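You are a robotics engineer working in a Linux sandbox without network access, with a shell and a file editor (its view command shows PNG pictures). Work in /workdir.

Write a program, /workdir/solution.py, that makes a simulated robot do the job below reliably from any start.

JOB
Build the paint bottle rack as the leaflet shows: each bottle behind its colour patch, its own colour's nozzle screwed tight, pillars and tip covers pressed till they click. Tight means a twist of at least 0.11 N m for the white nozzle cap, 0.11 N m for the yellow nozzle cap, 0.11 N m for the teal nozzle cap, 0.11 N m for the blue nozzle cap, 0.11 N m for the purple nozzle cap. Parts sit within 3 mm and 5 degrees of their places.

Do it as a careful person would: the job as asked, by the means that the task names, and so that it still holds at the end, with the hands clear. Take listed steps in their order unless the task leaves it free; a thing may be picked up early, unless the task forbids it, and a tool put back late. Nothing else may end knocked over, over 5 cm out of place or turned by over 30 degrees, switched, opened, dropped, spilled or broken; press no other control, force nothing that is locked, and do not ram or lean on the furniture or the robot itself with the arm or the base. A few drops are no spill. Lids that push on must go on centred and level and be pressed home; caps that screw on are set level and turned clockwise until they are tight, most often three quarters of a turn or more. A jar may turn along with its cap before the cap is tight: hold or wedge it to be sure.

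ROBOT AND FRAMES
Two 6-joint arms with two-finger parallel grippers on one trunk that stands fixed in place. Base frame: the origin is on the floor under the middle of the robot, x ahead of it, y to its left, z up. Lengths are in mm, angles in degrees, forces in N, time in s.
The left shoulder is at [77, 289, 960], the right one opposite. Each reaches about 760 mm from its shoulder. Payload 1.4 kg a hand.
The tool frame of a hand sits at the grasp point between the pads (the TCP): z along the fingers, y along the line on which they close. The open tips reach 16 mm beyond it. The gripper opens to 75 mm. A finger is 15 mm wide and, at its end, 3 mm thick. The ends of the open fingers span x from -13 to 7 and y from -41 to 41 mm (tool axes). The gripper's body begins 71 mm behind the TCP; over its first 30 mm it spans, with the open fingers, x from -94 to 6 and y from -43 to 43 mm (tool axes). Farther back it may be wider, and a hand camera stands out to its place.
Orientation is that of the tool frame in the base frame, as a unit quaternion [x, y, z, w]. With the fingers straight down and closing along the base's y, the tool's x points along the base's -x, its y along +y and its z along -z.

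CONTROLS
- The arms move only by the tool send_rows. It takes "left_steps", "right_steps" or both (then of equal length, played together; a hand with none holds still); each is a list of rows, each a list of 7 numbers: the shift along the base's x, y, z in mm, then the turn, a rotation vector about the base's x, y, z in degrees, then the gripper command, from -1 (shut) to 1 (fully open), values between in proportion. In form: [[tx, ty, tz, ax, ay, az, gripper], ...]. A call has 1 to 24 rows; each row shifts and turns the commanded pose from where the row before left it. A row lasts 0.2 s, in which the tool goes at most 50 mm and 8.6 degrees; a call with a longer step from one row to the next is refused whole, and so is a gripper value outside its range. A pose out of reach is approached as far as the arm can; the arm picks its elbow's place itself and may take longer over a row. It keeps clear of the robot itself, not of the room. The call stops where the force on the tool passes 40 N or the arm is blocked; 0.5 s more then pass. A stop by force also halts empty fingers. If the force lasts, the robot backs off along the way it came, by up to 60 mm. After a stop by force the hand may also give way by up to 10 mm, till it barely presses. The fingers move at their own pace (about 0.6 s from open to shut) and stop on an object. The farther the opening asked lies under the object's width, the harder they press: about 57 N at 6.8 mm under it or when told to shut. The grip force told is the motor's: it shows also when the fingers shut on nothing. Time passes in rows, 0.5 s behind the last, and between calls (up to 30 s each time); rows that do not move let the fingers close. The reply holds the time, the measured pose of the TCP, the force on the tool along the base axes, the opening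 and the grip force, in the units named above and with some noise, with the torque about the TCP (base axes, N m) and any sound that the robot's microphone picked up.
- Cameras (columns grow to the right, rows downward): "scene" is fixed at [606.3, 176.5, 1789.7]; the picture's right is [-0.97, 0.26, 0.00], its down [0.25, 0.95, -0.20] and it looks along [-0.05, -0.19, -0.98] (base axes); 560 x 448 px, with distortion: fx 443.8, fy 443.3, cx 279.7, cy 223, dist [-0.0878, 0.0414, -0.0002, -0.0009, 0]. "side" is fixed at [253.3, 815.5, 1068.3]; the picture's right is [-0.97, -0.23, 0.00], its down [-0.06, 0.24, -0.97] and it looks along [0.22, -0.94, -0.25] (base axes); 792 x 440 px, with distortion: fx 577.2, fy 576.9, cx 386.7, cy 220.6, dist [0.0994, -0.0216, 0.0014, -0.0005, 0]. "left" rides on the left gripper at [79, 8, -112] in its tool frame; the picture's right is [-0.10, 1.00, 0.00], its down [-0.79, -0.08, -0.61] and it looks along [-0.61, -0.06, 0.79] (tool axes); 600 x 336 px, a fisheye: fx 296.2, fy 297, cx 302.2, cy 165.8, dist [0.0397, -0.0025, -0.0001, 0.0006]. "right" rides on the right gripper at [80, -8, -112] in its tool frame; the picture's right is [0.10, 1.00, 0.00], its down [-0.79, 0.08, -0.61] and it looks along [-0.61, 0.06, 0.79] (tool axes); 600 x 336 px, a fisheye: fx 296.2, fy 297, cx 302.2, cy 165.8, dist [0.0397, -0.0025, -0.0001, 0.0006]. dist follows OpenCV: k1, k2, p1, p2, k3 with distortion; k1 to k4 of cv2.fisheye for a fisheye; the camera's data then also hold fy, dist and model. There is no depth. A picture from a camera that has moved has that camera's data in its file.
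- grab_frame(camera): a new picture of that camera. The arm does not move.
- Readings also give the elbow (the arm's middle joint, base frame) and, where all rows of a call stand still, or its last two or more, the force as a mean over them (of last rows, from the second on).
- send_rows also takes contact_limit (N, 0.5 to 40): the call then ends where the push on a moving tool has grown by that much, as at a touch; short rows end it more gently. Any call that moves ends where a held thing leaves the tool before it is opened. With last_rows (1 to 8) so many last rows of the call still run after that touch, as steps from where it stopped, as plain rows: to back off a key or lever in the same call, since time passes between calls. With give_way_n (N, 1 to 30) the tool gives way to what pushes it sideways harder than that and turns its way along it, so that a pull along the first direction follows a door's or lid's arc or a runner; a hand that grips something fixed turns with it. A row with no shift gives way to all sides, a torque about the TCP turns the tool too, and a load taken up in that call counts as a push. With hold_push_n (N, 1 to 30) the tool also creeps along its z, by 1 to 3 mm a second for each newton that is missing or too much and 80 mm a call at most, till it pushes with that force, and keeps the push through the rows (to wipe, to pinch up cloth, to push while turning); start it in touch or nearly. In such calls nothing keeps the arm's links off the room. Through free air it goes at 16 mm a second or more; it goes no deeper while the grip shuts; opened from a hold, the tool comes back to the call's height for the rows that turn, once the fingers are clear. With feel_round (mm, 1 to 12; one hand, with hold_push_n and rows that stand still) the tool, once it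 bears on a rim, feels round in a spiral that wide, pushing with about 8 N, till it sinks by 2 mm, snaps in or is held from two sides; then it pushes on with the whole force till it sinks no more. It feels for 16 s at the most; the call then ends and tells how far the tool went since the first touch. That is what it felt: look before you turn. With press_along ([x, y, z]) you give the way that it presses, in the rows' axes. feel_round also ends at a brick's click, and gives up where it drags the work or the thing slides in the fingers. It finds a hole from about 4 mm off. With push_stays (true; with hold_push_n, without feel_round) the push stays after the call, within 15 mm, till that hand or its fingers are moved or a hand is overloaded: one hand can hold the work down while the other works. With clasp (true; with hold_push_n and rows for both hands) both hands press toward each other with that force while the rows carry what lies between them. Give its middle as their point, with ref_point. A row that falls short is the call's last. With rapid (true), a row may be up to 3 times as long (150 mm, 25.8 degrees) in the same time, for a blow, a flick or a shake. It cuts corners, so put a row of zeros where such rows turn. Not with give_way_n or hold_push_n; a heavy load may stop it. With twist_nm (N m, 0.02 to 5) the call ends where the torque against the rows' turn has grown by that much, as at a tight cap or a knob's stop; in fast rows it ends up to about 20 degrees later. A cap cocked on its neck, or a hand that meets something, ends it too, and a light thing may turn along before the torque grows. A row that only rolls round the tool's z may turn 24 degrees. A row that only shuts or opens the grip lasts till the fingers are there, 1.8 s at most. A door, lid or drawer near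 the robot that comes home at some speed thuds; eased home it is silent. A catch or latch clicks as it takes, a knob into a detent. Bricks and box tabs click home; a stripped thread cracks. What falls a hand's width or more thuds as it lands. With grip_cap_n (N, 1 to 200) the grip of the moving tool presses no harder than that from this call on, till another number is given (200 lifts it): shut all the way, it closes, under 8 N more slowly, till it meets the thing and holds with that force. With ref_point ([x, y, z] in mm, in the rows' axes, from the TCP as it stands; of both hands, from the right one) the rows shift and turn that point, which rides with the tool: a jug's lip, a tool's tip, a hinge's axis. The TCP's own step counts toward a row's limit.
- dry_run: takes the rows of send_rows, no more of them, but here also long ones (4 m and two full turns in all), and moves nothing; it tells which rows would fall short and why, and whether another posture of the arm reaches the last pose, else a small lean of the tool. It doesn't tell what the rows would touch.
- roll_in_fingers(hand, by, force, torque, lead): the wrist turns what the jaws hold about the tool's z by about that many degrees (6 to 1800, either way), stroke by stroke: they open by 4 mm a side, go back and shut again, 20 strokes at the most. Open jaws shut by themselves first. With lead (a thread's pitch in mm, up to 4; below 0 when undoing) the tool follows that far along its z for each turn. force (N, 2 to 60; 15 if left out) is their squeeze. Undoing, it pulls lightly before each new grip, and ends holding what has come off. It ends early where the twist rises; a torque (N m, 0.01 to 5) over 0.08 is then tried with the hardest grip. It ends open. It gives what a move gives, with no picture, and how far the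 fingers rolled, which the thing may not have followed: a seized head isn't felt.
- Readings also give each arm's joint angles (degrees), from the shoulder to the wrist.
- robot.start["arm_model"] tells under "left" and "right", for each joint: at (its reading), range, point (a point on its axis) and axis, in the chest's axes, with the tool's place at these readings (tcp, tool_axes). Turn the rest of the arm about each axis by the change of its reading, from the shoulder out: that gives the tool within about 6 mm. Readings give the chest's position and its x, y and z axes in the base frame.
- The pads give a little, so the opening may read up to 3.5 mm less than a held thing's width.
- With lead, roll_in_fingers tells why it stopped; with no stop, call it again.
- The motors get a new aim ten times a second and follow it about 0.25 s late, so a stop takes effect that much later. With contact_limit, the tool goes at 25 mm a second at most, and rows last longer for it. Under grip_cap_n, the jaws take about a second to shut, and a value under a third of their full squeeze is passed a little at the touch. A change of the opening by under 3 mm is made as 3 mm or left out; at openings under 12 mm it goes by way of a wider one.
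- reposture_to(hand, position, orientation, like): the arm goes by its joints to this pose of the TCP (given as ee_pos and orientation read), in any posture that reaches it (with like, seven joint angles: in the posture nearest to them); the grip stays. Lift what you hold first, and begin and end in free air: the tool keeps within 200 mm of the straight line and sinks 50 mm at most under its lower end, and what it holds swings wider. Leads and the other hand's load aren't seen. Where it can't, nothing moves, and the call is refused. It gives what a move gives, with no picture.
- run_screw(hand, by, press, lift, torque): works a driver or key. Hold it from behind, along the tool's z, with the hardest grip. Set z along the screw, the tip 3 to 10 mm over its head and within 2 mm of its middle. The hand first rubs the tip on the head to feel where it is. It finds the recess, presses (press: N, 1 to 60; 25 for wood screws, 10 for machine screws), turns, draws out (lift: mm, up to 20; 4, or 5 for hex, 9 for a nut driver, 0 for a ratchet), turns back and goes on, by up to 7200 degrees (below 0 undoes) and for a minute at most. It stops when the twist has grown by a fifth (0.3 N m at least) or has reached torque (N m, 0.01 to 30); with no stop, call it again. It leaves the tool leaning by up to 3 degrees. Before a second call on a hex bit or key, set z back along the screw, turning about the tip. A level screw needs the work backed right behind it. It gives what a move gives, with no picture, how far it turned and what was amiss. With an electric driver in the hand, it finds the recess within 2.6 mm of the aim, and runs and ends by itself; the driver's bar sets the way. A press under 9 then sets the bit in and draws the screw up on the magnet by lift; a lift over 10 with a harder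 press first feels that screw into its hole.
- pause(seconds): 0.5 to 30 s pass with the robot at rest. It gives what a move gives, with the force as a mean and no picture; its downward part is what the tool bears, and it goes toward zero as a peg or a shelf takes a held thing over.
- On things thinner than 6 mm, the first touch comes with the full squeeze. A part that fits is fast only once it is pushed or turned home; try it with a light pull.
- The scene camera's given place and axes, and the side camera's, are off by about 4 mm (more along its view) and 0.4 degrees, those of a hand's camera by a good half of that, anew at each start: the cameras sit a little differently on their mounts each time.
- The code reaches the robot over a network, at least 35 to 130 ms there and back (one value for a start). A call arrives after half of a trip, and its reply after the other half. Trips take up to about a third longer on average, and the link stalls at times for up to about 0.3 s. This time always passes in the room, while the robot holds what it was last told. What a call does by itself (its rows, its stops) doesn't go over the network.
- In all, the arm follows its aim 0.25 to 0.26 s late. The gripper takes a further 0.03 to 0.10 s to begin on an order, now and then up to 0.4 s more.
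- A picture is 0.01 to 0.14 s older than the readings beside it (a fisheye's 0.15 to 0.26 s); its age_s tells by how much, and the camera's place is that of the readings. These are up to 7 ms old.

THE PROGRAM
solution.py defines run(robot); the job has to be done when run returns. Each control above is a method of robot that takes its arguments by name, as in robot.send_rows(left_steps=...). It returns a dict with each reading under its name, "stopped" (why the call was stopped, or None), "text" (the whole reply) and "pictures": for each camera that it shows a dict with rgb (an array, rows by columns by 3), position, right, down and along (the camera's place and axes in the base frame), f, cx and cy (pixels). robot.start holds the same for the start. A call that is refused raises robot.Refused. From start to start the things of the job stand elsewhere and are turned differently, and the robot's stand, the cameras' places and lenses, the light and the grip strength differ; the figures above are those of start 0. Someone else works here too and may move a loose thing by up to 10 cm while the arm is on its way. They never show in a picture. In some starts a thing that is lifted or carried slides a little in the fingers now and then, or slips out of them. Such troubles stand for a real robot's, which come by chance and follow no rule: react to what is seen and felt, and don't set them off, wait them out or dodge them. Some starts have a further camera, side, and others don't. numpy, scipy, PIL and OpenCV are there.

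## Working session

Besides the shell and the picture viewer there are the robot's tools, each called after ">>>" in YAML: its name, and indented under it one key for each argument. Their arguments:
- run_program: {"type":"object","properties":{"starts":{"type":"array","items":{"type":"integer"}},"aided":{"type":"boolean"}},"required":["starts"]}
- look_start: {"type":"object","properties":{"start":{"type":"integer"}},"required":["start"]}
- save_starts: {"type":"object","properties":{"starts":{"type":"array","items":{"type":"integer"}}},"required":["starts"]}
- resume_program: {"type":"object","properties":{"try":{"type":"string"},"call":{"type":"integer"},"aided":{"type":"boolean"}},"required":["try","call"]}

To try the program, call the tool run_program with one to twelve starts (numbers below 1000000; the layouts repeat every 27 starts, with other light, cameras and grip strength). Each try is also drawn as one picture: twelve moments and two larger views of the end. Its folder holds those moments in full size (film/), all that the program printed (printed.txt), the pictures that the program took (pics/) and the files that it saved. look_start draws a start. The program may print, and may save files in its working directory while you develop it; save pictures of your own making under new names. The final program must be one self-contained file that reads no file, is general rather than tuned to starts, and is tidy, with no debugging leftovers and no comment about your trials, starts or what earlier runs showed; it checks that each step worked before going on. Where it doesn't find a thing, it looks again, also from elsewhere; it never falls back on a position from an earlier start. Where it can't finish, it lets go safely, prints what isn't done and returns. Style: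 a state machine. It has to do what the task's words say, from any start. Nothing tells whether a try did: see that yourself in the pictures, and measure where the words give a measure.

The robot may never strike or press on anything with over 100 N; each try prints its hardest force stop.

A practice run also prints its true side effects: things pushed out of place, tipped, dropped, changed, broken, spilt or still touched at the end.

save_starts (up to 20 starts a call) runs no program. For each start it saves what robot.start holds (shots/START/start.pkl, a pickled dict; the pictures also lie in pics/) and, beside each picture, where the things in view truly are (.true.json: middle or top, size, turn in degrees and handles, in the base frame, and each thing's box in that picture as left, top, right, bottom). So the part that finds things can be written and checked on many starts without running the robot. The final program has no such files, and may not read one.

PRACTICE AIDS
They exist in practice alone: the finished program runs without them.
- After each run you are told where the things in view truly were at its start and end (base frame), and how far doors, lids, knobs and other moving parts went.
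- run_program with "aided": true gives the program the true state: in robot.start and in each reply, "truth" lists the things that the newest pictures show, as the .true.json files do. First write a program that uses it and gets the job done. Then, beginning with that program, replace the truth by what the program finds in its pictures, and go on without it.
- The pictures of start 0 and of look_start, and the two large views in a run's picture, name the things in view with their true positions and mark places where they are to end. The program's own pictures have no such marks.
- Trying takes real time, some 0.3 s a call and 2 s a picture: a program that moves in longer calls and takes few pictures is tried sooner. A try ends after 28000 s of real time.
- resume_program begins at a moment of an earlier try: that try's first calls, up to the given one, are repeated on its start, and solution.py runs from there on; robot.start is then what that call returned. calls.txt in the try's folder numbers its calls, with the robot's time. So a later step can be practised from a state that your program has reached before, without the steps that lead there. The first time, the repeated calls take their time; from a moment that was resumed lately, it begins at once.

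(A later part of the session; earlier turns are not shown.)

```bash
cd /workdir; cat dev/src/f_sight.py dev/src/g_kinds.py
```

```text
HUES = {  # direction and half-width in degrees, and least strength, of a colour's difference from the table's
    "yellow": (277, 14, 0.3), "teal": (170, 18, 0.25), "blue": (121, 14, 0.3), "purple": (77, 19, 0.2), "wood": (316, 24, 0.085)}
NOISE = np.random.default_rng(0).normal(size=(1500, 6))


def ramp(value, low, high):
    return np.clip((value - low) / (high - low), 0, 1)


class View:
    """A picture, the frame from which it was taken, and the part of it that the arms leave free."""

    def __init__(self, picture, number, frame, arms, hulls):
        self.rgb = picture["rgb"].astype(np.float32)
        self.focal = np.array([picture["f"], picture["fy"]])
        self.centre = np.array([picture["cx"], picture["cy"]])
        self.distortion, self.is_fisheye = picture["dist"], picture["model"] == "fisheye"
        self.number, self.frame, self.arms = number, frame, arms
        free = np.pad(np.ones(np.array(self.rgb.shape[:2]) - 2, np.uint8), 1)
        for corners in hulls:
            self.blank(free, corners)
        self.room = cv2.distanceTransform(free, cv2.DIST_L2, 3)
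        self.glare = cv2.erode((self.rgb.min(2) > 243).astype(np.uint8), np.ones((3, 3)))
        self.gradient = np.dstack(np.gradient(cv2.GaussianBlur(np.log(self.rgb[..., 2] + 30), (0, 0), 1.0)))
        self.mask_out([])
        self.tints = self.find_tints()

    @property
    def pose(self):
        return self.frame.pose

    def pixels(self, local):
        """Where points in the camera's frame show."""
        across = np.hypot(local[..., :1], local[..., 1:2]) + 1e-9
        angle = np.arctan2(across, local[..., 2:])
        if self.is_fisheye:
            bent = angle * np.polyval([*self.distortion[::-1], 1], np.minimum(angle, 1.5) ** 2)
        else:
            flat = np.tan(np.minimum(angle, 0.9))
            bent = flat * np.polyval([*self.distortion[1::-1], 1], flat ** 2)
        return local[..., :2] / across * bent * self.focal + self.centre

    def project(self, points):
        return self.pixels(self.pose.inv()(points))

    def blank(self, mask, local):
        cv2.fillConvexPoly(mask, cv2.convexHull(self.pixels(local).round().astype(np.int32)), 0)

    def mask_out(self, solids):
        """Leave what these solids cover out of the tally of tints."""
        mask, back = (self.room > 2.5).astype(np.uint8), self.pose.inv()
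        for solid in solids + self.arms:
            corners = back(solid.corners())
            if corners[:, 2].min() > 10:
                self.blank(mask, corners)
        self.open = cv2.erode(mask, np.ones((3, 3)))

    def sample(self, image, pixels):
        return cv2.remap(image, pixels.astype(np.float32), None, cv2.INTER_LINEAR)

    def find_tints(self):
        """For each pixel and tint, how well they agree; colours are taken relative to the table's."""
        logs = np.log(cv2.GaussianBlur(self.rgb, (0, 0), 0.7) + 6)
        at = self.project(np.mgrid[280:620:10, -300:300:10, TABLE:TABLE + 1].reshape(3, -1).T)[None]
        samples = self.sample(logs, at)[0, self.sample(self.open, at)[0] > 0]
        if len(samples) < 50:
            samples = logs[self.open > 0][::20]
        light = samples[samples[:, 1] >= np.percentile(samples[:, 1], 30)]
        warmth = light[:, 0] - light[:, 2]
        ground = np.median(light[warmth >= np.percentile(warmth, 40)], 0)
        red, green, blue = cv2.split(logs - ground)
        strength, hue = cv2.cartToPolar(red - green, blue - green, angleInDegrees=True)
        tints = {name: ramp(abs(hue - way), width + 5, width - 3) * ramp(strength, 0.7 * least, 1.3 * least)
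                 for name, (way, width, least) in HUES.items()}
        coolness = blue - red - 0.12 * green
        tints["dark"] = ramp(coolness, 0.1, 0.25) * ramp(coolness + 0.4 * green, 0.35, 0.2) * ramp(abs(hue - 118), 45, 30)
        coded = np.clip(128 + 300 * coolness * self.open, 0, 255).astype(np.uint8)
        light = ramp(green - 1.5 * coolness, -0.95, -0.7) * ramp(strength, 0.36, 0.26)
        cooler = coolness - (cv2.medianBlur(coded, 61) - 128.0) / 300
        shaded = np.log(cv2.medianBlur(self.rgb[..., 1].astype(np.uint8), 61) + 6.0) - logs[..., 1]
        shading = np.maximum(ramp(abs(shaded), 0.06, 0.2), ramp(cv2.blur(np.linalg.norm(self.gradient, axis=2), (5, 5)), 0.008, 0.025))
        tints["white"] = np.maximum(light * np.maximum(ramp(cooler, 0.02, 0.08), 0.6 * shading), 0.2 * self.glare)
        tints["hollow"] = ramp(shaded, 0.5, 0.9)
        tints["pale"] = ramp(coolness, 0.04, 0.12) * light
        tints["bare"] = 1 - tints["pale"]
        return (255 * np.stack([tints[name] for name in TINTS])).astype(np.uint8)

    def agreement(self, spots, poses):
        """For an array of poses of a shape: how many of its spots show their tint, and how many show at all."""
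        local = self.pose.inv() @ poses
        facing = (unit(local.inv().p[:, None] - spots[:, :3]) * spots[:, 3:6]).sum(-1) > 0.15
        facing |= ~spots[:, 3:6].any(1)
        at = np.clip(self.pixels(local(spots[:, :3])).round(), 0, np.array(self.room.shape[::-1]) - 1).astype(int)
        shown = facing * self.open[at[..., 1], at[..., 0]].astype(np.float32)
        return (shown * self.tints[spots[:, 6].astype(int), at[..., 1], at[..., 0]]).sum(1) / 255, shown.sum(1)

    def crispness(self, shape, poses):
        """For nearby poses of one orientation: how many points of the shape's edges lie on edges, and how many show at all."""
        local = self.pose.inv() @ poses
        middle = local[len(local.p) // 2]
        points, along = (a[::2] for a in shape.edges(middle.inv().p)[:2])
        tangent = unit(self.pixels(middle(points + along)) - self.pixels(middle(points)))
        at = self.pixels(local(points))
        gradient, shown = self.sample(self.gradient, at), self.sample(self.open, at)
        across = np.maximum(abs((gradient * tangent * [1, -1]).sum(-1)) - abs((gradient * tangent[:, ::-1]).sum(-1)), 0)
        return (shown * across / (across + 0.015)).sum(1), shown.sum(1, dtype=float)

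    def unhidden(self, points, solids, margin=1.0):
        free = np.ones(len(points), bool)
        if len(points):
            middle = points.mean(0)
            size, sight = np.linalg.norm(points - middle, axis=1).max(), self.pose.p - middle
            for solid in solids + self.arms:
                offset = solid.pose.p - middle
                aside = offset - sight * np.clip(offset @ sight / (sight @ sight), 0, 1)
                if aside @ aside < (size + solid.size + margin) ** 2:
                    free &= ~solid.hides(points, self.pose.p, margin)
        return free


def hand_hulls(opening):
    """Corners of convex pieces that fill what a hand's camera sees of the hand, in tool axes."""
    hulls = [[[x, y, z] for x in (-94, 9) for y in np.linspace(-46, 46, 7) for z in (-62, -88)]]
    for side, pair in itertools.product((-1, 1), zip(FINGER, np.vstack([FINGER[1:], [-88, -92, 26]]))):
        hulls.append([[x, side * (opening / 2 + y), z] for z, back, thick in pair for x in (back, FINGER_EDGE) for y in (0, thick)])
    return hulls


def likeness(views, spots, poses, doubt=3.0):
    """The share of a shape's spots that show their tint in the pictures, for an array of poses."""
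    agreeing, shown = np.sum([view.agreement(spots, poses) for view in views], 0)
    return (agreeing + 0.2 * doubt) / (shown + doubt)


def crispness(views, shape, poses):
    crisp, shown = np.sum([view.crispness(shape, poses) for view in views], 0)
    return crisp / (shown + 10)


def hunt(score, mean, root, count, rounds=4):
    """Search by sampling for the best score under a unit normal prior."""
    for i in range(rounds):
        trials = np.vstack([mean, mean + np.roll(NOISE[:count], i, 1) @ root.T])
        best = trials[np.argsort(0.5 * (trials ** 2).sum(1) - score(trials))[:24]]
        mean, root = best[:12].mean(0), np.linalg.cholesky(1.5 * np.cov(best.T) + 1e-8 * np.eye(6))
    return best[0]


class Edges:
    """The edges that a shape should show in a picture, and the steps in colour that lie across them."""

    def __init__(self, view, shape, pose, solids, reach, is_own=False):
        local = view.pose.inv() @ pose
        points, along, out, steps = shape.edges(local.inv().p)
        room = view.room + 5 if is_own else view.room
        at = view.pixels(local(points))
        keep = (view.sample(room, at[None])[0] > 3) & (view.sample(view.glare, at[None])[0] == 0) if len(at) else np.zeros(0, bool)
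        keep[keep] = view.unhidden(pose(points[keep]), solids)
        points, along, out, steps, self.at = (a[keep] for a in (points, along, out, steps, at))
        moves = np.stack([view.pixels(local(points + 0.1 * e)) - self.at for e in np.eye(3)], 1) / 0.1
        tangent = unit(np.einsum("nk,nkc->nc", along, moves))
        self.normal = tangent[:, ::-1] * [-1, 1]
        self.normal *= np.sign(np.einsum("nk,nkc,nc->n", out, moves, self.normal))[:, None]
        gradient = np.einsum("nkc,nc->nk", moves, self.normal)
        self.slope = np.hstack([gradient, np.radians(np.cross(points, gradient))])
        offsets = np.arange(-reach - 1.5, reach + 1.6, 0.5)
        self.strength = np.zeros((0, len(offsets) - 4))
        if len(points):
            grid = self.at[:, None] + offsets[:, None] * self.normal[:, None]
            profile = sum(view.sample(view.rgb, grid + t * tangent[:, None]) for t in (-1, 0, 1)) / 3
            rise = profile[:, 4:] + profile[:, 3:-1] - profile[:, 1:-3] - profile[:, :-4]
            strength = np.where(steps.any(1)[:, None], np.einsum("nkc,nc->nk", rise, steps), np.linalg.norm(rise, axis=2))
            self.strength = np.maximum(strength, 0) * (view.sample(room, grid[:, 2:-2]) > 2)


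class Match:
    """Lays a shape on its colours and edges in some pictures, near where it is expected.

    The covariance is that of steps of the shape's frame from there; the solids may hide it. The support
    is the share of its edges that were found; the merit allows for those that a wide search finds by chance.
    """

    def __init__(self, views, shape, pose, covariance, solids, is_own=False):
        values, vectors = np.linalg.eigh(covariance)
        root = vectors * np.sqrt(np.maximum(values, 0))

        def edges_at(point, reach):
            self.pose = pose @ stepped(root @ point)
            self.edges = [Edges(view, shape, self.pose, solids, reach, is_own) for view in views]
            return np.vstack([e.slope for e in self.edges]), np.vstack([e.strength for e in self.edges])

        point = np.zeros(6)
        slope, strength = edges_at(point, 8)
        self.expected, self.count, self.support, self.merit = len(slope), 0, 0.0, 0.0
        if self.expected < 8:
            return
        self.blur = np.sqrt(((slope @ root) ** 2).sum(1).mean())
        if self.blur > 2.5 and len(shape.spots):
            point = hunt(lambda trials: 30 * likeness(views, shape.spots, pose @ stepped(trials @ root.T)),
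                         point, 1.3 * np.eye(6), 1500 if self.blur > 10 else 150)
            slope, strength = edges_at(point, 8)
        if self.blur > 0.7 and len(slope):
            evidence, start, A = strength / (strength.max(1, keepdims=True) + 25), point, slope @ root

            def score(trials):
                index = np.clip(2 * (trials - start) @ A.T + 17.5, 0, 34).astype(int)
                return 25 * evidence[np.arange(len(slope)), index].mean(1)

            point = hunt(score, point, np.linalg.cholesky(np.linalg.inv(np.eye(6) + A.T @ A / (9 * len(A)))), 400)
        for reach in (2.5, 1.5, 1.5):
            slope, strength = edges_at(point, reach)
            point = self.settle(point, root, slope, strength, reach)
        self.step = root @ point
        self.pose = pose @ stepped(self.step)
        if self.count >= 10 and point @ point < 20:
            self.merit = self.support - 0.025 * min(self.blur, 4)

    def settle(self, point, root, slope, strength, reach):
        """Least squares on the nearest clear edges; blur and glare may make the whole outline swell or shrink a little."""
        before, peak, after = strength[:, :-2], strength[:, 1:-1], strength[:, 2:]
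        offsets = np.arange(-reach, reach + 0.1, 0.5)
        valid = (peak >= before) & (peak >= after) & (peak > 16)
        index = np.arange(len(peak)), (valid * np.sqrt(peak) * np.exp(-0.5 * (offsets / reach) ** 2)).argmax(1)
        self.shift = offsets[index[1]] + 0.25 * (before - after)[index] / ((before + after - 2 * peak)[index] - 1e-6)
        self.found = valid[index]
        slope = np.c_[slope, np.full(len(slope), 0.3)][self.found]
        shift = self.shift[self.found] + slope[:, :6] @ root @ point
        A, x = np.c_[slope[:, :6] @ root, slope[:, 6]], np.r_[point, 0]
        for scale in np.geomspace(reach / 1.5, reach / 3.5, 5):
            weight = 8 / np.sqrt(len(A) + 4) / (1 + ((shift - A @ x) / scale) ** 2)
            x = np.linalg.solve(A.T @ (weight[:, None] * A) + np.eye(7), A.T @ (weight * shift))
        information, pull = slope.T @ (weight[:, None] * slope), slope.T @ (weight * shift)
        share = information[:6, 6] / (information[6, 6] + 1)
        self.information, self.pull = information[:6, :6] - np.outer(share, information[6, :6]), pull[:6] - share * pull[6]
        self.expected, self.count = len(peak), int((abs(shift - A @ x) < 0.8).sum())
        self.support = self.count / max(self.expected, 1)
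        return x[:6]
TIP = np.array([1.25, 0.0, 11.0])


class Kind:
    """A sort of part: its shape and size, the turn after which it looks the same (0 if round), and how it may rest.

    The rests give the height of its middle for each tilt: standing (0), lying (about 90) or on its head (180).
    """

    def __init__(self, name, shape, radius, length, period, swivel, rests, level=TABLE):
        self.name, self.shape, self.radius, self.length = name, shape, radius, length
        self.period, self.rests, self.level = period, rests, level
        self.sliding = np.array([1, 1, 0.02, 0.02, 0.02, swivel])
        self.middle = UP * length / 2

    def resting(self, x, y, yaw, tilt, level=None):
        x, y, yaw = np.broadcast_arrays(x, y, yaw)
        R = about(2, yaw) @ about(1, tilt)
        return Pose(np.stack([x, y, np.full(x.shape, (level or self.level) + self.rests[tilt])], -1) - R @ self.middle, R)

    def settled(self, pose):
        """The resting pose that is most like this one."""
        tilt = min(self.rests, key=lambda tilt: abs(tilt - angle_between(pose.R[:, 2], UP)))
        return self.resting(*pose(self.middle)[:2], heading(pose.R[:, 2 if tilt % 180 else 0]), tilt)


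BASE = Kind("base", base_shape, 48.0, 0.0, 360, 0.4, {0: 0.0}, BASE_TOP)
LEAFLET = Kind("leaflet", leaflet_shape, 60.0, 0.0, 360, 0.4, {0: 0.0})
DECK = Kind("deck", deck_shape, 8.7, DECK_THICK, 180, 0.4, {0: DECK_THICK / 2}, TABLE + 14)
PILLAR = Kind("pillar", pillar_shape, 8.85, 53.8, 0, 2.5, {0: 26.9, 90: 8.85})
BOTTLE = Kind("bottle", bottle_shape, 19.5, 108.8, 90, 2.5, {0: 54.4, 90: 19.5})
CAP = Kind("cap", cap_shape, 15.3, 42.5, 0, 2.5, {0: 21.25, 90: 15.3, 117.5: 10.9})
COVER = Kind("cover", cover_shape, 6.7, 19.2, 0, 3.0, {0: 9.6, 90: 6.7, 180: 9.6})


class Thing(Frame):
    """One part. It rests in the room, or rides on a hand or on the part that it is fitted to."""

    def __init__(self, belief, kind, colour=None):
        super().__init__(belief, Pose())
        self.kind, self.colour = kind, colour
        self.shape = kind.shape(colour) if colour else kind.shape()
        self.known = False
        self.missed_since, self.seen_in = 0, 0  # numbers of pictures

    def __str__(self):
        return f"{self.colour} {self.kind.name}" if self.colour else self.kind.name

    @property
    def centre(self):
        return self.pose(self.kind.middle)

    def leeway(self):
        """The covariance of the steps by which the part may have moved unnoticed, to be scaled as needed."""
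        if isinstance(self.parent, ArmModel):
            return scatter(self.pose, [1, 0.1, 1, 0.3, 3, 0.3], self.parent.pose @ Pose(TIP))
        if self.parent is None:
            return scatter(self.pose, self.kind.sliding, Pose(self.centre))
        return scatter(self.pose, [0.5, 0.5, 0.5, *self.kind.sliding[5] * np.array([0.25, 0.25, 0.5])], Pose(self.pose.p))

    def loosen(self, scale):
        self.belief.covariance[self.slot, self.slot] += scale ** 2 * self.leeway()

    def put(self, pose, scale, parent=None):
        """Believe the part to be about at this pose."""
        self.parent, self.known, self.missed_since = parent, True, None
        self.local = pose if parent is None else parent.pose.inv() @ pose
        self.restart(scale ** 2 * self.leeway())

    def solids(self):
        pose = self.pose
        return [solid.at(pose) for solid in self.shape.solids]

    def corners(self):
        """Points that stand for the part in checks of clearance, in its own frame."""
        return np.vstack([solid.corners() for solid in self.shape.solids])
```

```bash
cd /workdir; cat dev/src/gg_table.py
```

```text
TRUNK = box(-200, 140, -420, 420, 0, 900)
DECK_REST = [box(-25, 25, -170, 170, -14, 0)] + [box(-42, 42, y - 12, y + 12, -14, 0) for y in (-93, 93)]
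SEARCH_AREA = np.mgrid[200:860:4, -500:500:4].astype(float)


def best_views(views, point):
    """Up to six of the pictures that show a place from near by."""
    def worth(view):
        at = view.project(point + 12 * NOISE[:20, :3] * [1, 1, 0.3])
        return view.sample(view.open, at[None]).mean() * view.focal[0] / np.linalg.norm(view.pose.p - point)

    return sorted(views, key=worth)[-6:]


class Table:
    """Everything known about the things on the table, and the recent pictures of them."""

    def __init__(self, belief):
        self.belief = belief
        self.base, self.leaflet, self.deck = (Thing(belief, kind) for kind in (BASE, LEAFLET, DECK))
        self.things = [self.base, self.leaflet, self.deck]
        for kind, colours in ((BOTTLE, COLOURS[::-1]), (PILLAR, [None] * 4), (CAP, COLOURS[::-1]), (COVER, COLOURS[::-1])):
            self.things += [Thing(belief, kind, colour) for colour in colours]
        self.deck_rest, self.ground = [], []
        self.views, self.view_count = [], 0
        self.viewpoints = [Frame(belief, Pose()) for _ in range(18)]

    def of(self, kind, colour=None):
        return [thing for thing in self.things if thing.kind is kind and colour in (None, thing.colour)]

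    def solids(self, *without):
        return self.deck_rest + [solid for thing in self.things if thing.known and thing not in without for solid in thing.solids()]

    def obstacles(self, *without):
        """What an arm has to keep clear of, with room for the tall things that have not been found yet."""
        solids = self.solids(*without) + [TRUNK]
        if not self.ground:
            solids.append(box(140, 900, -600, 600, 0, TABLE + 112))
        if self.base.known and not self.leaflet.known:
            solids.append(box(0, 25, -320, 320, 0, 275).at(self.base.pose @ Pose([62, 0, TABLE - BASE_TOP], about(1, 33))))
        return solids

    def free_spots(self, thing):
        """Clear places on the table among those where parts have stood, the roomiest first."""
        hull = cv2.convexHull(np.float32(self.ground))
        grid = np.mgrid[200:700:15, -420:420:15].reshape(2, -1).T.astype(float)
        grid = grid[[cv2.pointPolygonTest(hull, tuple(point), True) > 20 for point in grid]]
        points = np.c_[grid, np.full(len(grid), TABLE + 10)]
        room = gaps(points[:, None], self.solids(thing), 60.0)
        distance = np.min([np.linalg.norm(grid - shoulder(hand)[:2], axis=1) for hand in SIDE], 0)
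        score = np.where(room > 28 + thing.kind.radius / 2, room - 0.1 * abs(distance - 400) - 0.04 * abs(grid[:, 1]), -np.inf)
        while score.max() > -np.inf:
            spot = grid[score.argmax()]
            score[np.linalg.norm(grid - spot, axis=1) < 70] = -np.inf
            yield spot

    def add_view(self, picture, camera, arms, hulls=()):
        frame = self.viewpoints[self.view_count % len(self.viewpoints)]
        frame.take_after(camera)
        self.view_count += 1
        self.views = [view for view in self.views if view.frame is not frame] + [View(picture, self.view_count, frame, arms, hulls)]
        return self.views[-1]

    def lose(self, thing):
        """Forget where a part is; only the latest picture and later ones count in the search for it."""
        thing.take_after(thing)
        thing.known, thing.missed_since = False, thing.missed_since or self.view_count

    def measure(self, thing, view, solids):
        """Take in what a picture shows of a known part; tells whether it is there, or None if the picture cannot tell."""
        def match_with(leeway):
            covariance = self.belief.between(thing, view.frame) + leeway ** 2 * thing.leeway()
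            return Match([view], thing.shape, thing.pose, covariance, solids)

        match, leeway = match_with(0), 0
        if match.expected < 12:
            return None
        for wider in (3, 7) if isinstance(thing.parent, ArmModel) else (3,):
            other = match_with(wider) if match.merit < 0.7 else match
            if other.merit > max(0.55, match.merit + 0.08):
                match, leeway = other, wider
        for attempt in range(3):
            if match.merit < 0.5:
                break
            thing.loosen(leeway * (attempt == 0))
            settled = match.blur < 6 or attempt == 2 or np.linalg.norm(match.step[3:]) < 0.7
            self.belief.update(thing, view.frame, match.information, match.pull, settled)
            if settled:
                return True
            match = match_with(0)
        view.mask_out(solids)
        agreeing, shown = view.agreement(thing.shape.spots, thing.pose[None])
        return False if match.support < 0.5 and agreeing[0] < 0.3 * (shown[0] - 8) else None

    def observe(self, view):
        """Measure all known parts in a picture, the large ones first; tells which are there and which are clearly not."""
        solids = {thing: thing.solids() for thing in self.things if thing.known}
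        verdicts = {True: [], False: [], None: []}
        for thing in solids:
            if thing is not self.leaflet:
                thing.loosen(0.15 if thing.parent is None else 0.05)
                others = [solid for other in solids if other is not thing for solid in solids[other]]
                verdicts[self.measure(thing, view, self.deck_rest + others)].append(thing)
        for thing in verdicts[True]:
            thing.missed_since, thing.seen_in = None, view.number
        return verdicts[True], verdicts[False]

    def find_base(self, view):
        """Find the base with an arm whose errors are not known yet."""
        base = self.base
        poses, = next(self.guesses(base, [view]))
        pose = poses[likeness([view], base.shape.spots, poses, 8).argmax()]
        match = Match([view], base.shape, pose, scatter(pose, [6, 6, 20, 3, 3, 2], pose), [])
        if match.support > 0.6 and match.count > 60:
            base.put(pose, 25)
            self.belief.update(base, view.frame, match.information, match.pull, False)

    def peaks(self, thing, views):
        """Places on the table over which the pictures show a part's colour, as a blob of its size."""
        kind, score = thing.kind, -1.0
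        tint = int(thing.shape.spots[0, 6])
        for height in {min(kind.radius, kind.length / 2), kind.length / 2}:
            points = np.stack([*SEARCH_AREA, np.full(SEARCH_AREA[0].shape, TABLE + height)], -1)
            tinted, shown = 0.0, 0.6
            for view in views:
                at = view.project(points)
                tinted, shown = tinted + view.sample(view.tints[tint] * view.open, at) / 255, shown + view.sample(view.open, at)
            size = 0.2 * kind.radius + 0.4
            (xx, xy), (_, yy) = map(np.gradient, np.gradient(cv2.GaussianBlur(tinted / shown, (0, 0), size)))
            score = np.maximum(score, size ** 2 * (-xx - yy - 0.8 * np.hypot(xx - yy, 2 * xy)))
        for _ in range(8):
            spot = SEARCH_AREA.reshape(2, -1)[:, score.argmax()]
            if score.max() < 0.02:
                break
            score[np.hypot(*(SEARCH_AREA - spot[:, None, None])) < 8 + kind.radius] = 0
            yield spot

    def guesses(self, thing, views):
        """For each likely place of a part, some arrays of poses in which it may rest there."""
        kind = thing.kind
        if kind is LEAFLET:
            behind = kind.resting(*lattice(range(55, 115, 5), range(-140, 141, 4), range(-6, 7, 2)), 0)
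            yield [self.base.pose.shifted(-BASE_TOP * UP) @ behind]
        elif kind in (BASE, DECK):
            yield [kind.resting(*lattice(range(200, 760, 6), range(-220, 221, 12), range(-10, 11, 5)), 0)]
        else:
            offsets = np.linspace(-1, 1, 13) * min(18, 4 + kind.length / 4)
            for x, y in self.peaks(thing, views):
                yield [kind.resting(*lattice(x + offsets, y + offsets), yaw, tilt)
                       for tilt in kind.rests for yaw in range(0, 360 if tilt % 180 else max(kind.period, 1), 15)]

    def rate(self, thing, pose, spread, views, solids):
        """Match a part closely near a resting pose; tells how well it fits, and where."""
        covariance = scatter(pose, spread * thing.kind.sliding, Pose(pose(thing.kind.middle)))
        match = Match(views, thing.shape, pose, covariance, solids)
        alike = likeness(views, thing.shape.spots, match.pose[None])[0]
        if thing is not self.deck and gaps(match.pose(thing.shape.solids[0].pose.p)[None, None], solids)[0] < 0.7 * min(thing.kind.radius, 8):
            return 0.0, pose
        return match.count / (match.expected + 12) + 0.3 * (alike - 0.65) - 0.08 * (pose.R[2, 2] < -0.3), match.pose

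    def either_way(self, thing, pose, views, solids):
        """Rate a round part as it is and turned end for end."""
        middle = pose(thing.shape.solids[0].pose.p)
        ways = [pose, pose.turned(turn(180 * pose.R[:, 1]), middle)]
        ways = [way for way in ways if round(angle_between(way.R[:, 2], UP) / 90) * 90 in thing.kind.rests]
        return [self.rate(thing, way, 1.5, views, solids) for way in ways]

    def candidates(self, thing, arrays, recent, solids):
        """The likeliest poses at one place: how well each fits, the pose, and the pictures used."""
        shape, is_large = thing.shape, len(arrays) == 1
        views = recent if is_large else best_views(recent, arrays[0].p.mean(0))[-4:]
        likeliest = []
        for poses in arrays:
            score = likeness(views, shape.spots, poses, 3.0 * len(views)) + (0 if is_large else 1.5 * crispness(views, shape, poses))
            likeliest.append((score.max(), poses[score.argmax()]))
        likeliest.sort(key=lambda entry: -entry[0])
        for score, pose in likeliest[:3]:
            if score > 0.85 * likeliest[0][0]:
                views = best_views(recent, pose.p)
                yield *self.rate(thing, pose, 5 if is_large else 2.5, views, solids), views

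    def search(self, thing, least=0.5):
        """Look for a part in the pictures taken since it was missed; tells whether it was found."""
        solids = self.solids(thing)
        recent = [view for view in self.views if view.number >= thing.missed_since]
        for view in recent:
            view.mask_out(solids)
        found = [(0.0, None, [])]
        for arrays in self.guesses(thing, recent):
            found = sorted(found + list(self.candidates(thing, arrays, recent, solids)), key=lambda entry: -entry[0])
            if found[0][0] > 0.78:
                break
        score, pose, views = found[0]
        if views and thing.kind in (PILLAR, COVER):
            score, pose = max(self.either_way(thing, pose, views, solids), key=lambda entry: entry[0])
        if score > least:
            thing.put(pose, 2)
            thing.seen_in = self.view_count
            for view in views:
                self.measure(thing, view, solids)
            if thing is self.deck and not self.deck_rest:
                self.deck_rest = [solid.at(thing.pose) for solid in DECK_REST]
        return score > least

    def search_all(self):
        """Look for all parts that are not known, taking the clearest finds first."""
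        for _, group in itertools.groupby(self.things, lambda thing: thing.kind):
            group = list(group)
            for least in (0.68, 0.5) if len(group) > 1 else (0.45,):
                for thing in group:
                    if not thing.known:
                        self.search(thing, least)
```

```bash
cd /workdir; cat dev/src/h_plans.py
```

```text
PITCH_STEP = 7.5
HOVER = 45.0
LEG_COST = 7.0
STROKE_OPENING = 42.0


ASKEW = {  # skews against the part's axis, height on it, way by which the fingers stay short of that, width between them, cost
    CAP: [((0, 15, 165, 180), 8.5, 0, 34, 5), ((0, 15, 165, 180), 8.5, 5, 34, 7), ((30, 45, 60, 120, 135, 150), 8.5, 0, 37, 8),
          ((75, 90), 9, 12.5, 20, 8), ((75, 90), 9, 15, 20, 12), ((150, 165, 180), 33, 2, 10, 7)],
    COVER: [((15, 165), 10, 0, 16, 6), ((30, 45, 135, 150), 10, 0, 18, 8), ((60, 120), 9.6, 0, 23, 8), ((75, 90, 105), 9.6, 0, 23, 6)]}


class Holds:
    """The ways to hold a kind of part, as poses of the tool in the part's frame.

    A way has a pitch (the hand's lean when the part stands), the height of the fingertips on the part, and
    the depth by which they reach past its axis. Fitting asks for a pitch in a certain range. A lying part
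    that is hard to reach can also be taken askew, but only to be laid down elsewhere.
    """

    def __init__(self, kind, pitches, heights, depths, fitting, slack, rise, squeeze, weight, sides=(0,)):
        self.kind, self.slack, self.rise, self.squeeze, self.weight = kind, slack, rise, squeeze, weight
        self.spins = np.arange(0, 360, kind.period or 15)
        pitch, height, depth, side = lattice(np.arange(pitches[0], pitches[1] + 1, PITCH_STEP), heights, depths, sides)
        self.per_pitch, self.straight = len(heights) * len(depths) * len(sides), len(pitch)
        R = hand_rotation(0, pitch)
        points = np.stack([depth * np.sign(pitch + 0.1), side, height], -1)
        self.cost = 0.1 * abs(height - heights[0]) + 0.3 * abs(depth - depths[0])
        low, best, high = fitting
        self.fitting_cost = np.where((low <= pitch) & (pitch <= high), ((pitch - best) / 12) ** 2, np.inf)
        self.openings = np.full(len(pitch), 2 * kind.radius + slack)
        for skews, height, short, width, cost in ASKEW.get(kind, []):
            skew, lean = lattice(np.unique(wrap(np.outer(skews, [1, -1]))), (30, 45, 51, 54, 56, 58))
            askew, each = about(0, skew) @ hand_rotation(0, 90 + lean), np.ones(len(skew))
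            R, points = np.vstack([R, askew]), np.vstack([points, height * UP - short * askew[..., 2]])
            self.cost, self.fitting_cost = np.r_[self.cost, cost * each], np.r_[self.fitting_cost, np.inf * each]
            self.openings = np.r_[self.openings, (width + slack) * each]
        self.tools = Pose(points - R @ TIP, R)


HOLDS = {holds.kind: holds for holds in (
    Holds(PILLAR, (-135, 142), (23, 29), (3.5, 0), (22, 42, 60), 18, 30, 200, 0.1),
    Holds(DECK, (0, 60), (9.5,), (0,), (7, 35, 60), 20, 35, 200, 0.5, (-30, 30)),
    Holds(BOTTLE, (-135, 142), (68, 73), (0, -6), (15, 32, 70), 14, 68, 30, 1.0),
    Holds(CAP, (-135, 142), (8.5,), (3.5, 0), (37, 55, 75), 16, 30, 200, 0.05),
    Holds(COVER, (-135, 142), (10,), (1.5, -0.5, -2), (30, 48, 75), 18, 30, 200, 0.0))}


def clearance(hand, q, tools, opening, solids, load=None, finger_worth=3):
    """Room round the hand, its load and the forearm for an array of tool poses.

    Close to a part that has just been seen, the room round the fingers counts several times over.
    """
    solids = [s for s in solids if s.distance(tools.p).min() < 330]
    fingers, body = finger_points(opening), body_balls(hand)
    if load is not None:
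        fingers = np.vstack([fingers, load])
    groups = [(*link_balls(hand, q), 0, 1), (tools(body[:, :3]), body[:, 3], 4, 1), (tools(fingers), np.zeros(len(fingers)), 0, finger_worth)]
    room = np.min([worth * ((points[..., 2] - radii).min(-1) - TABLE) for points, radii, _, worth in groups], 0)
    for points, radii, margin, worth in groups:
        free = room > 0
        room[free] = np.minimum(room[free], worth * gaps(points[free], solids, 30.0 / worth, radii + margin))
    return room


def paced(hand, a, b):
    """Joint readings from a to b, one to a row, with a gentle start and end."""
    tools = forward(hand, np.linspace(a, b, 6))
    shifts, turns = np.diff(tools.p, axis=0), turn_of(tools.R[1:] @ tools.inv().R[:-1])
    count = int(max(np.linalg.norm(shifts, axis=1).max() / 8.4, np.linalg.norm(turns, axis=1).max() / 1.56, abs(b - a).max() / 8) + 2)
    speeds = np.minimum(np.minimum(np.arange(count) + 1, count - np.arange(count)) * 0.45, 1)
    return a + np.outer(speeds.cumsum() / speeds.sum(), b - a)


def route(arm, goal, opening, solids, load=None):
    """Joint readings along a short and free way to a pose of the tool."""
    def stations(pose):
        inward = unit((shoulder(arm.hand) - pose.p) * [1, 1, 0])
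        shifts = [up * UP + back * inward for up, back in ((40, 0), (80, 10), (130, 40), (180, 100), (20, 70), (90, 110))]
        return [[]] + [[q] for q in (arm.model.joints(pose.shifted(shift)) for shift in shifts) if freedom(q) > 1]

    def slack(path):
        path = np.vstack([arm.q, path])
        path = np.vstack([np.linspace(a, b, 3)[:2] for a, b in zip(path, path[1:])] + [path[-1]])
        tools = arm.model.tools(path)
        room = clearance(arm.hand, path, tools, opening, solids, load, 1)
        ends = [0.7 * room[i] - 1 + 0.2 * np.linalg.norm(tools.p - tools.p[i], axis=1) for i in (0, -1)]
        return (room - np.minimum(24, np.minimum(*ends))).min()

    end = arm.model.joints(goal)
    if joint_margin(end) < 1:
        raise Trouble("out of reach")
    high = arm.model.joints(Pose(shoulder(arm.hand) + [300, -60 * SIDE[arm.hand], 40], hand_rotation(0, 30)))
    ways = [[arm.q] + a + via + b + [end] for a, via, b in itertools.product(stations(arm.pose), ([], [high]), stations(goal))]
    paths = sorted((np.vstack([paced(arm.hand, a, b) for a, b in zip(way, way[1:])]) for way in ways), key=len)
    best, best_slack = None, -8.0
    for path in paths:
        found = slack(path)
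        if found > best_slack:
            best, best_slack = path, found
        if found >= 0:
            break
    if best is None:
        raise Trouble("no free way")
    return best


def viewpoint(arm, target, azimuth, lean, distance, solids):
    """A free pose of the tool, as near to the one asked as can be, from which the camera sees the target beside the fingers."""
    changes = np.array(lattice((0, -12, 12, -24, 24), (0, -8, 8, 16, 24, 36), (0, -35, 35, 70, 120)), float).T
    azimuth, lean, distance = ([azimuth, lean, distance] + changes).T
    R = hand_rotation(azimuth, lean)
    tools = Pose(target - hand_rotation(azimuth, lean + 24)[..., 2] * distance[:, None] - R @ arm.model.mount.p, R)
    q = arm.model.joints(tools)
    free = (freedom(q) > 6) & (clearance(arm.hand, q, tools, 75, solids, None, 1) >= 25)
    if not free.any():
        raise Trouble("no place to look from")
    return tools[np.where(free, ((changes / [12, 8, 35]) ** 2).sum(1), np.inf).argmin()]


def pose_costs(arm, tools, opening, solids, rise, least_freedom=1.2, least_room=4.0):
    """Cost of each of an array of tool poses that are reached from above; infinite where one is not possible."""
    q = arm.model.joints(tools)
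    free = np.minimum(freedom(q), freedom(arm.model.joints(tools.shifted(rise * UP))))
    costs, room = np.full(len(q), np.inf), np.full(len(q), 30.0)
    usable = (free > least_freedom) & (tools(np.array([[86, 0, -121], [-83, 0, -97]]))[..., 2].min(1) > TABLE + 13 + least_room)
    for height in (0, rise / 2, rise):
        if usable.any():
            found = clearance(arm.hand, q[usable], tools[usable].shifted(height * UP), opening, solids)
            room[usable] = np.minimum(room[usable], found)
            usable &= room > least_room
    costs[usable] = (12 / room[usable]) ** 2 + 10 / free[usable] + ((q[usable, 4] - 90) / 45) ** 2 + (q[usable, 5] / 120) ** 2
    return costs


def fitting_costs(arm, holds, tools, solids):
    """Fitting wants spare reach, and a wrist that is not bent sideways much."""
    costs = pose_costs(arm, tools, 2 * holds.kind.radius + holds.slack / 2, solids, holds.rise, 7.0)
    return costs + ((arm.model.joints(tools)[:, 4] - 90) / 25) ** 2


class Options:
    """For each way to hold a part that rests in a pose: the best pose of one arm's tool, and its cost."""

    def __init__(self, arm, holds, pose, solids, fitting):
        is_lying = abs(pose.R[2, 2]) < 0.7
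        spins = np.degrees(np.arctan2(pose.R[2, 1], pose.R[2, 0])) + np.array([0.0, 180.0]) if is_lying else holds.spins
        tools = (pose @ spin(spins))[:, None] @ holds.tools
        extra = holds.fitting_cost if fitting else holds.cost
        wanted = np.isfinite(extra) & (is_lying | (np.arange(len(extra)) < holds.straight)) & (tools.R[..., 2, 2] < -0.2)
        costs = np.full(wanted.shape, np.inf)
        if fitting:
            costs[wanted] = fitting_costs(arm, holds, tools[wanted], solids)
        else:
            for opening in np.unique(holds.openings[wanted.any(0)]):
                chosen = wanted & (holds.openings == opening)
                costs[chosen] = pose_costs(arm, tools[chosen], opening, solids, HOVER)
        self.costs = costs.min(0) + extra
        self.tools = tools[costs.argmin(0), np.arange(len(extra))]

    def allow_tipping(self, holds):
        """Let the part be set down one step of pitch off level, from where it tips into place."""
        tipping = copy.deepcopy(self)
        for shift in (-holds.per_pitch, holds.per_pitch):
            own = np.arange(holds.straight)
            other = np.clip(own + shift, 0, holds.straight - 1)
            better = self.costs[other] + 2.5 < tipping.costs[own]
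            own, other = own[better], other[better]
            tipping.costs[own], tipping.tools.p[own], tipping.tools.R[own] = self.costs[other] + 2.5, self.tools.p[other], self.tools.R[other]
        return tipping


class Leg:
    """One carry: the arm, how it takes the part, its tool's pose where it lets go, and the part's pose there."""

    def __init__(self, arm, hold, take, give, stop, cost):
        self.arm, self.hold, self.take, self.give, self.cost = arm, hold, take, give, cost
        self.goal, self.is_last = stop.pose, stop.is_last


class Stop:
    """A pose in which a part rests on its way, with each arm's options there and the best leg onward."""

    def __init__(self, arms, holds, pose, solids, is_last=False):
        self.pose, self.is_last = pose, is_last
        self.take = {arm: Options(arm, holds, pose, solids, is_last) for arm in arms}
        tips = not holds.kind.period and not is_last
        self.give = {arm: options.allow_tipping(holds) if tips else options for arm, options in self.take.items()}
        self.leg, self.cost = None, 0.0 if is_last else np.inf

    def consider(self, other):
        for arm, options in self.take.items():
            costs = options.costs + other.give[arm].costs + other.cost + LEG_COST
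            hold = costs.argmin()
            if costs[hold] < self.cost:
                self.cost = costs[hold]
                self.leg = Leg(arm, hold, options.tools[hold], other.give[arm].tools[hold], other, self.cost)


def plan_leg(arms, thing, goal, solids, spots, shunned):
    """The next leg of the cheapest way from where a part rests to the goal, by up to two stops on the table.

    Grasps like the shunned ones, which have failed, cost more.
    """
    kind, holds = thing.kind, HOLDS[thing.kind]
    start = Stop(arms, holds, thing.pose, solids)
    if not any(np.isfinite(options.costs).any() for options in start.take.values()):
        return None
    for options, failed in itertools.product(start.take.values(), shunned):
        options.costs += 6 * (np.degrees(Rotation.from_matrix(options.tools.R @ failed.R.T).magnitude()) < 12)
    end, stops = Stop(arms, holds, goal, solids, True), []
    start.consider(end)
    for count, spot in enumerate(itertools.islice(spots, 8)):
        if start.cost < 2 * LEG_COST + 5 + 5 * count:
            break
        poses = [kind.resting(*spot, yaw, 0) for yaw in range(0, max(kind.period, 1), 15)]
        if thing.pose.R[2, 2] < 0.7:
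            poses += [kind.resting(*spot, yaw, 90) for yaw in range(0, 360, 30)]
        new = [Stop(arms, holds, pose, solids) for pose in poses]
        stops += new
        for stop, other in itertools.chain(zip(new, itertools.repeat(end)), itertools.product(stops, stops), itertools.product([start], stops)):
            stop.consider(other)
    return start.leg


def resting_place(arm, thing, spots, wish, solids):
    """The pose of the tool, most like the one wished, in which a held part comes to rest on one of the spots."""
    kind = thing.kind
    azimuth, lean = lattice(heading(wish.R[:, 1]) - 90 + np.arange(-90, 91, 10), np.arange(-60, 76, 1.5))
    R = hand_rotation(azimuth, lean)
    parts = Pose(np.zeros((len(R), 3)), R) @ thing.local
    tilt = np.degrees(np.arccos(np.clip(parts.R[:, 2, 2], -1, 1)))
    off_level = abs(tilt[:, None] - list(kind.rests)).min(1)
    level = off_level < (4 if kind.period else 11)
    R, parts, off_level = R[level], parts[level], off_level[level]
    lowest = parts(thing.corners())[..., 2].min(1)
    for spot in itertools.islice(spots, 8 * level.any()):
        tools = Pose(np.c_[spot - parts(kind.middle[None])[:, 0, :2], kind.level - lowest], R)
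        costs = pose_costs(arm, tools, arm.opening + HOLDS[kind].slack / 2, solids, 30)
        costs += (off_level / 5) ** 2 + (np.degrees(Rotation.from_matrix(R @ wish.R.T).magnitude()) / 6) ** 1.5
        if np.isfinite(costs).any():
            return tools[costs.argmin()]
    raise Trouble(f"no place to set the {thing} down")


def stroke_plan(arms, cap, solids):
    """The arm, the lean and the azimuths of the longest free clockwise stroke round a cap."""
    best, azimuths = (0, None, None, None), np.arange(110.0, -111, -5)
    for arm, lean in itertools.product(arms, (52, 45, 58, 38, 65)):
        tools = stroke_tools(cap, azimuths, lean)
        q = arm.model.joints(tools)
        free = (freedom(q) > 5) & (abs(q[:, 4] - 90) < 60) & (clearance(arm.hand, q, tools, STROKE_OPENING, solids) > 12)
        runs = np.split(azimuths, np.nonzero(~free)[0])
        longest = max([runs[0]] + [run[1:] for run in runs[1:]], key=len)
        spare = max(len(longest) - 21, 0)
        longest = longest[spare // 2:][:21]
        worth = len(longest) + 0.1 * spare - 0.15 * abs(lean - 52)
        if worth > best[0]:
            best = worth, arm, lean, longest
    if best[0] < 4:
        raise Trouble(f"no room to turn the {cap}")
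    return best[1:]


def stroke_tools(cap, azimuths, lean):
    R = hand_rotation(azimuths, lean)
    return Pose(cap.pose(9 * UP) + 5.5 * about(2, azimuths)[..., 0] - R @ TIP, R)
```

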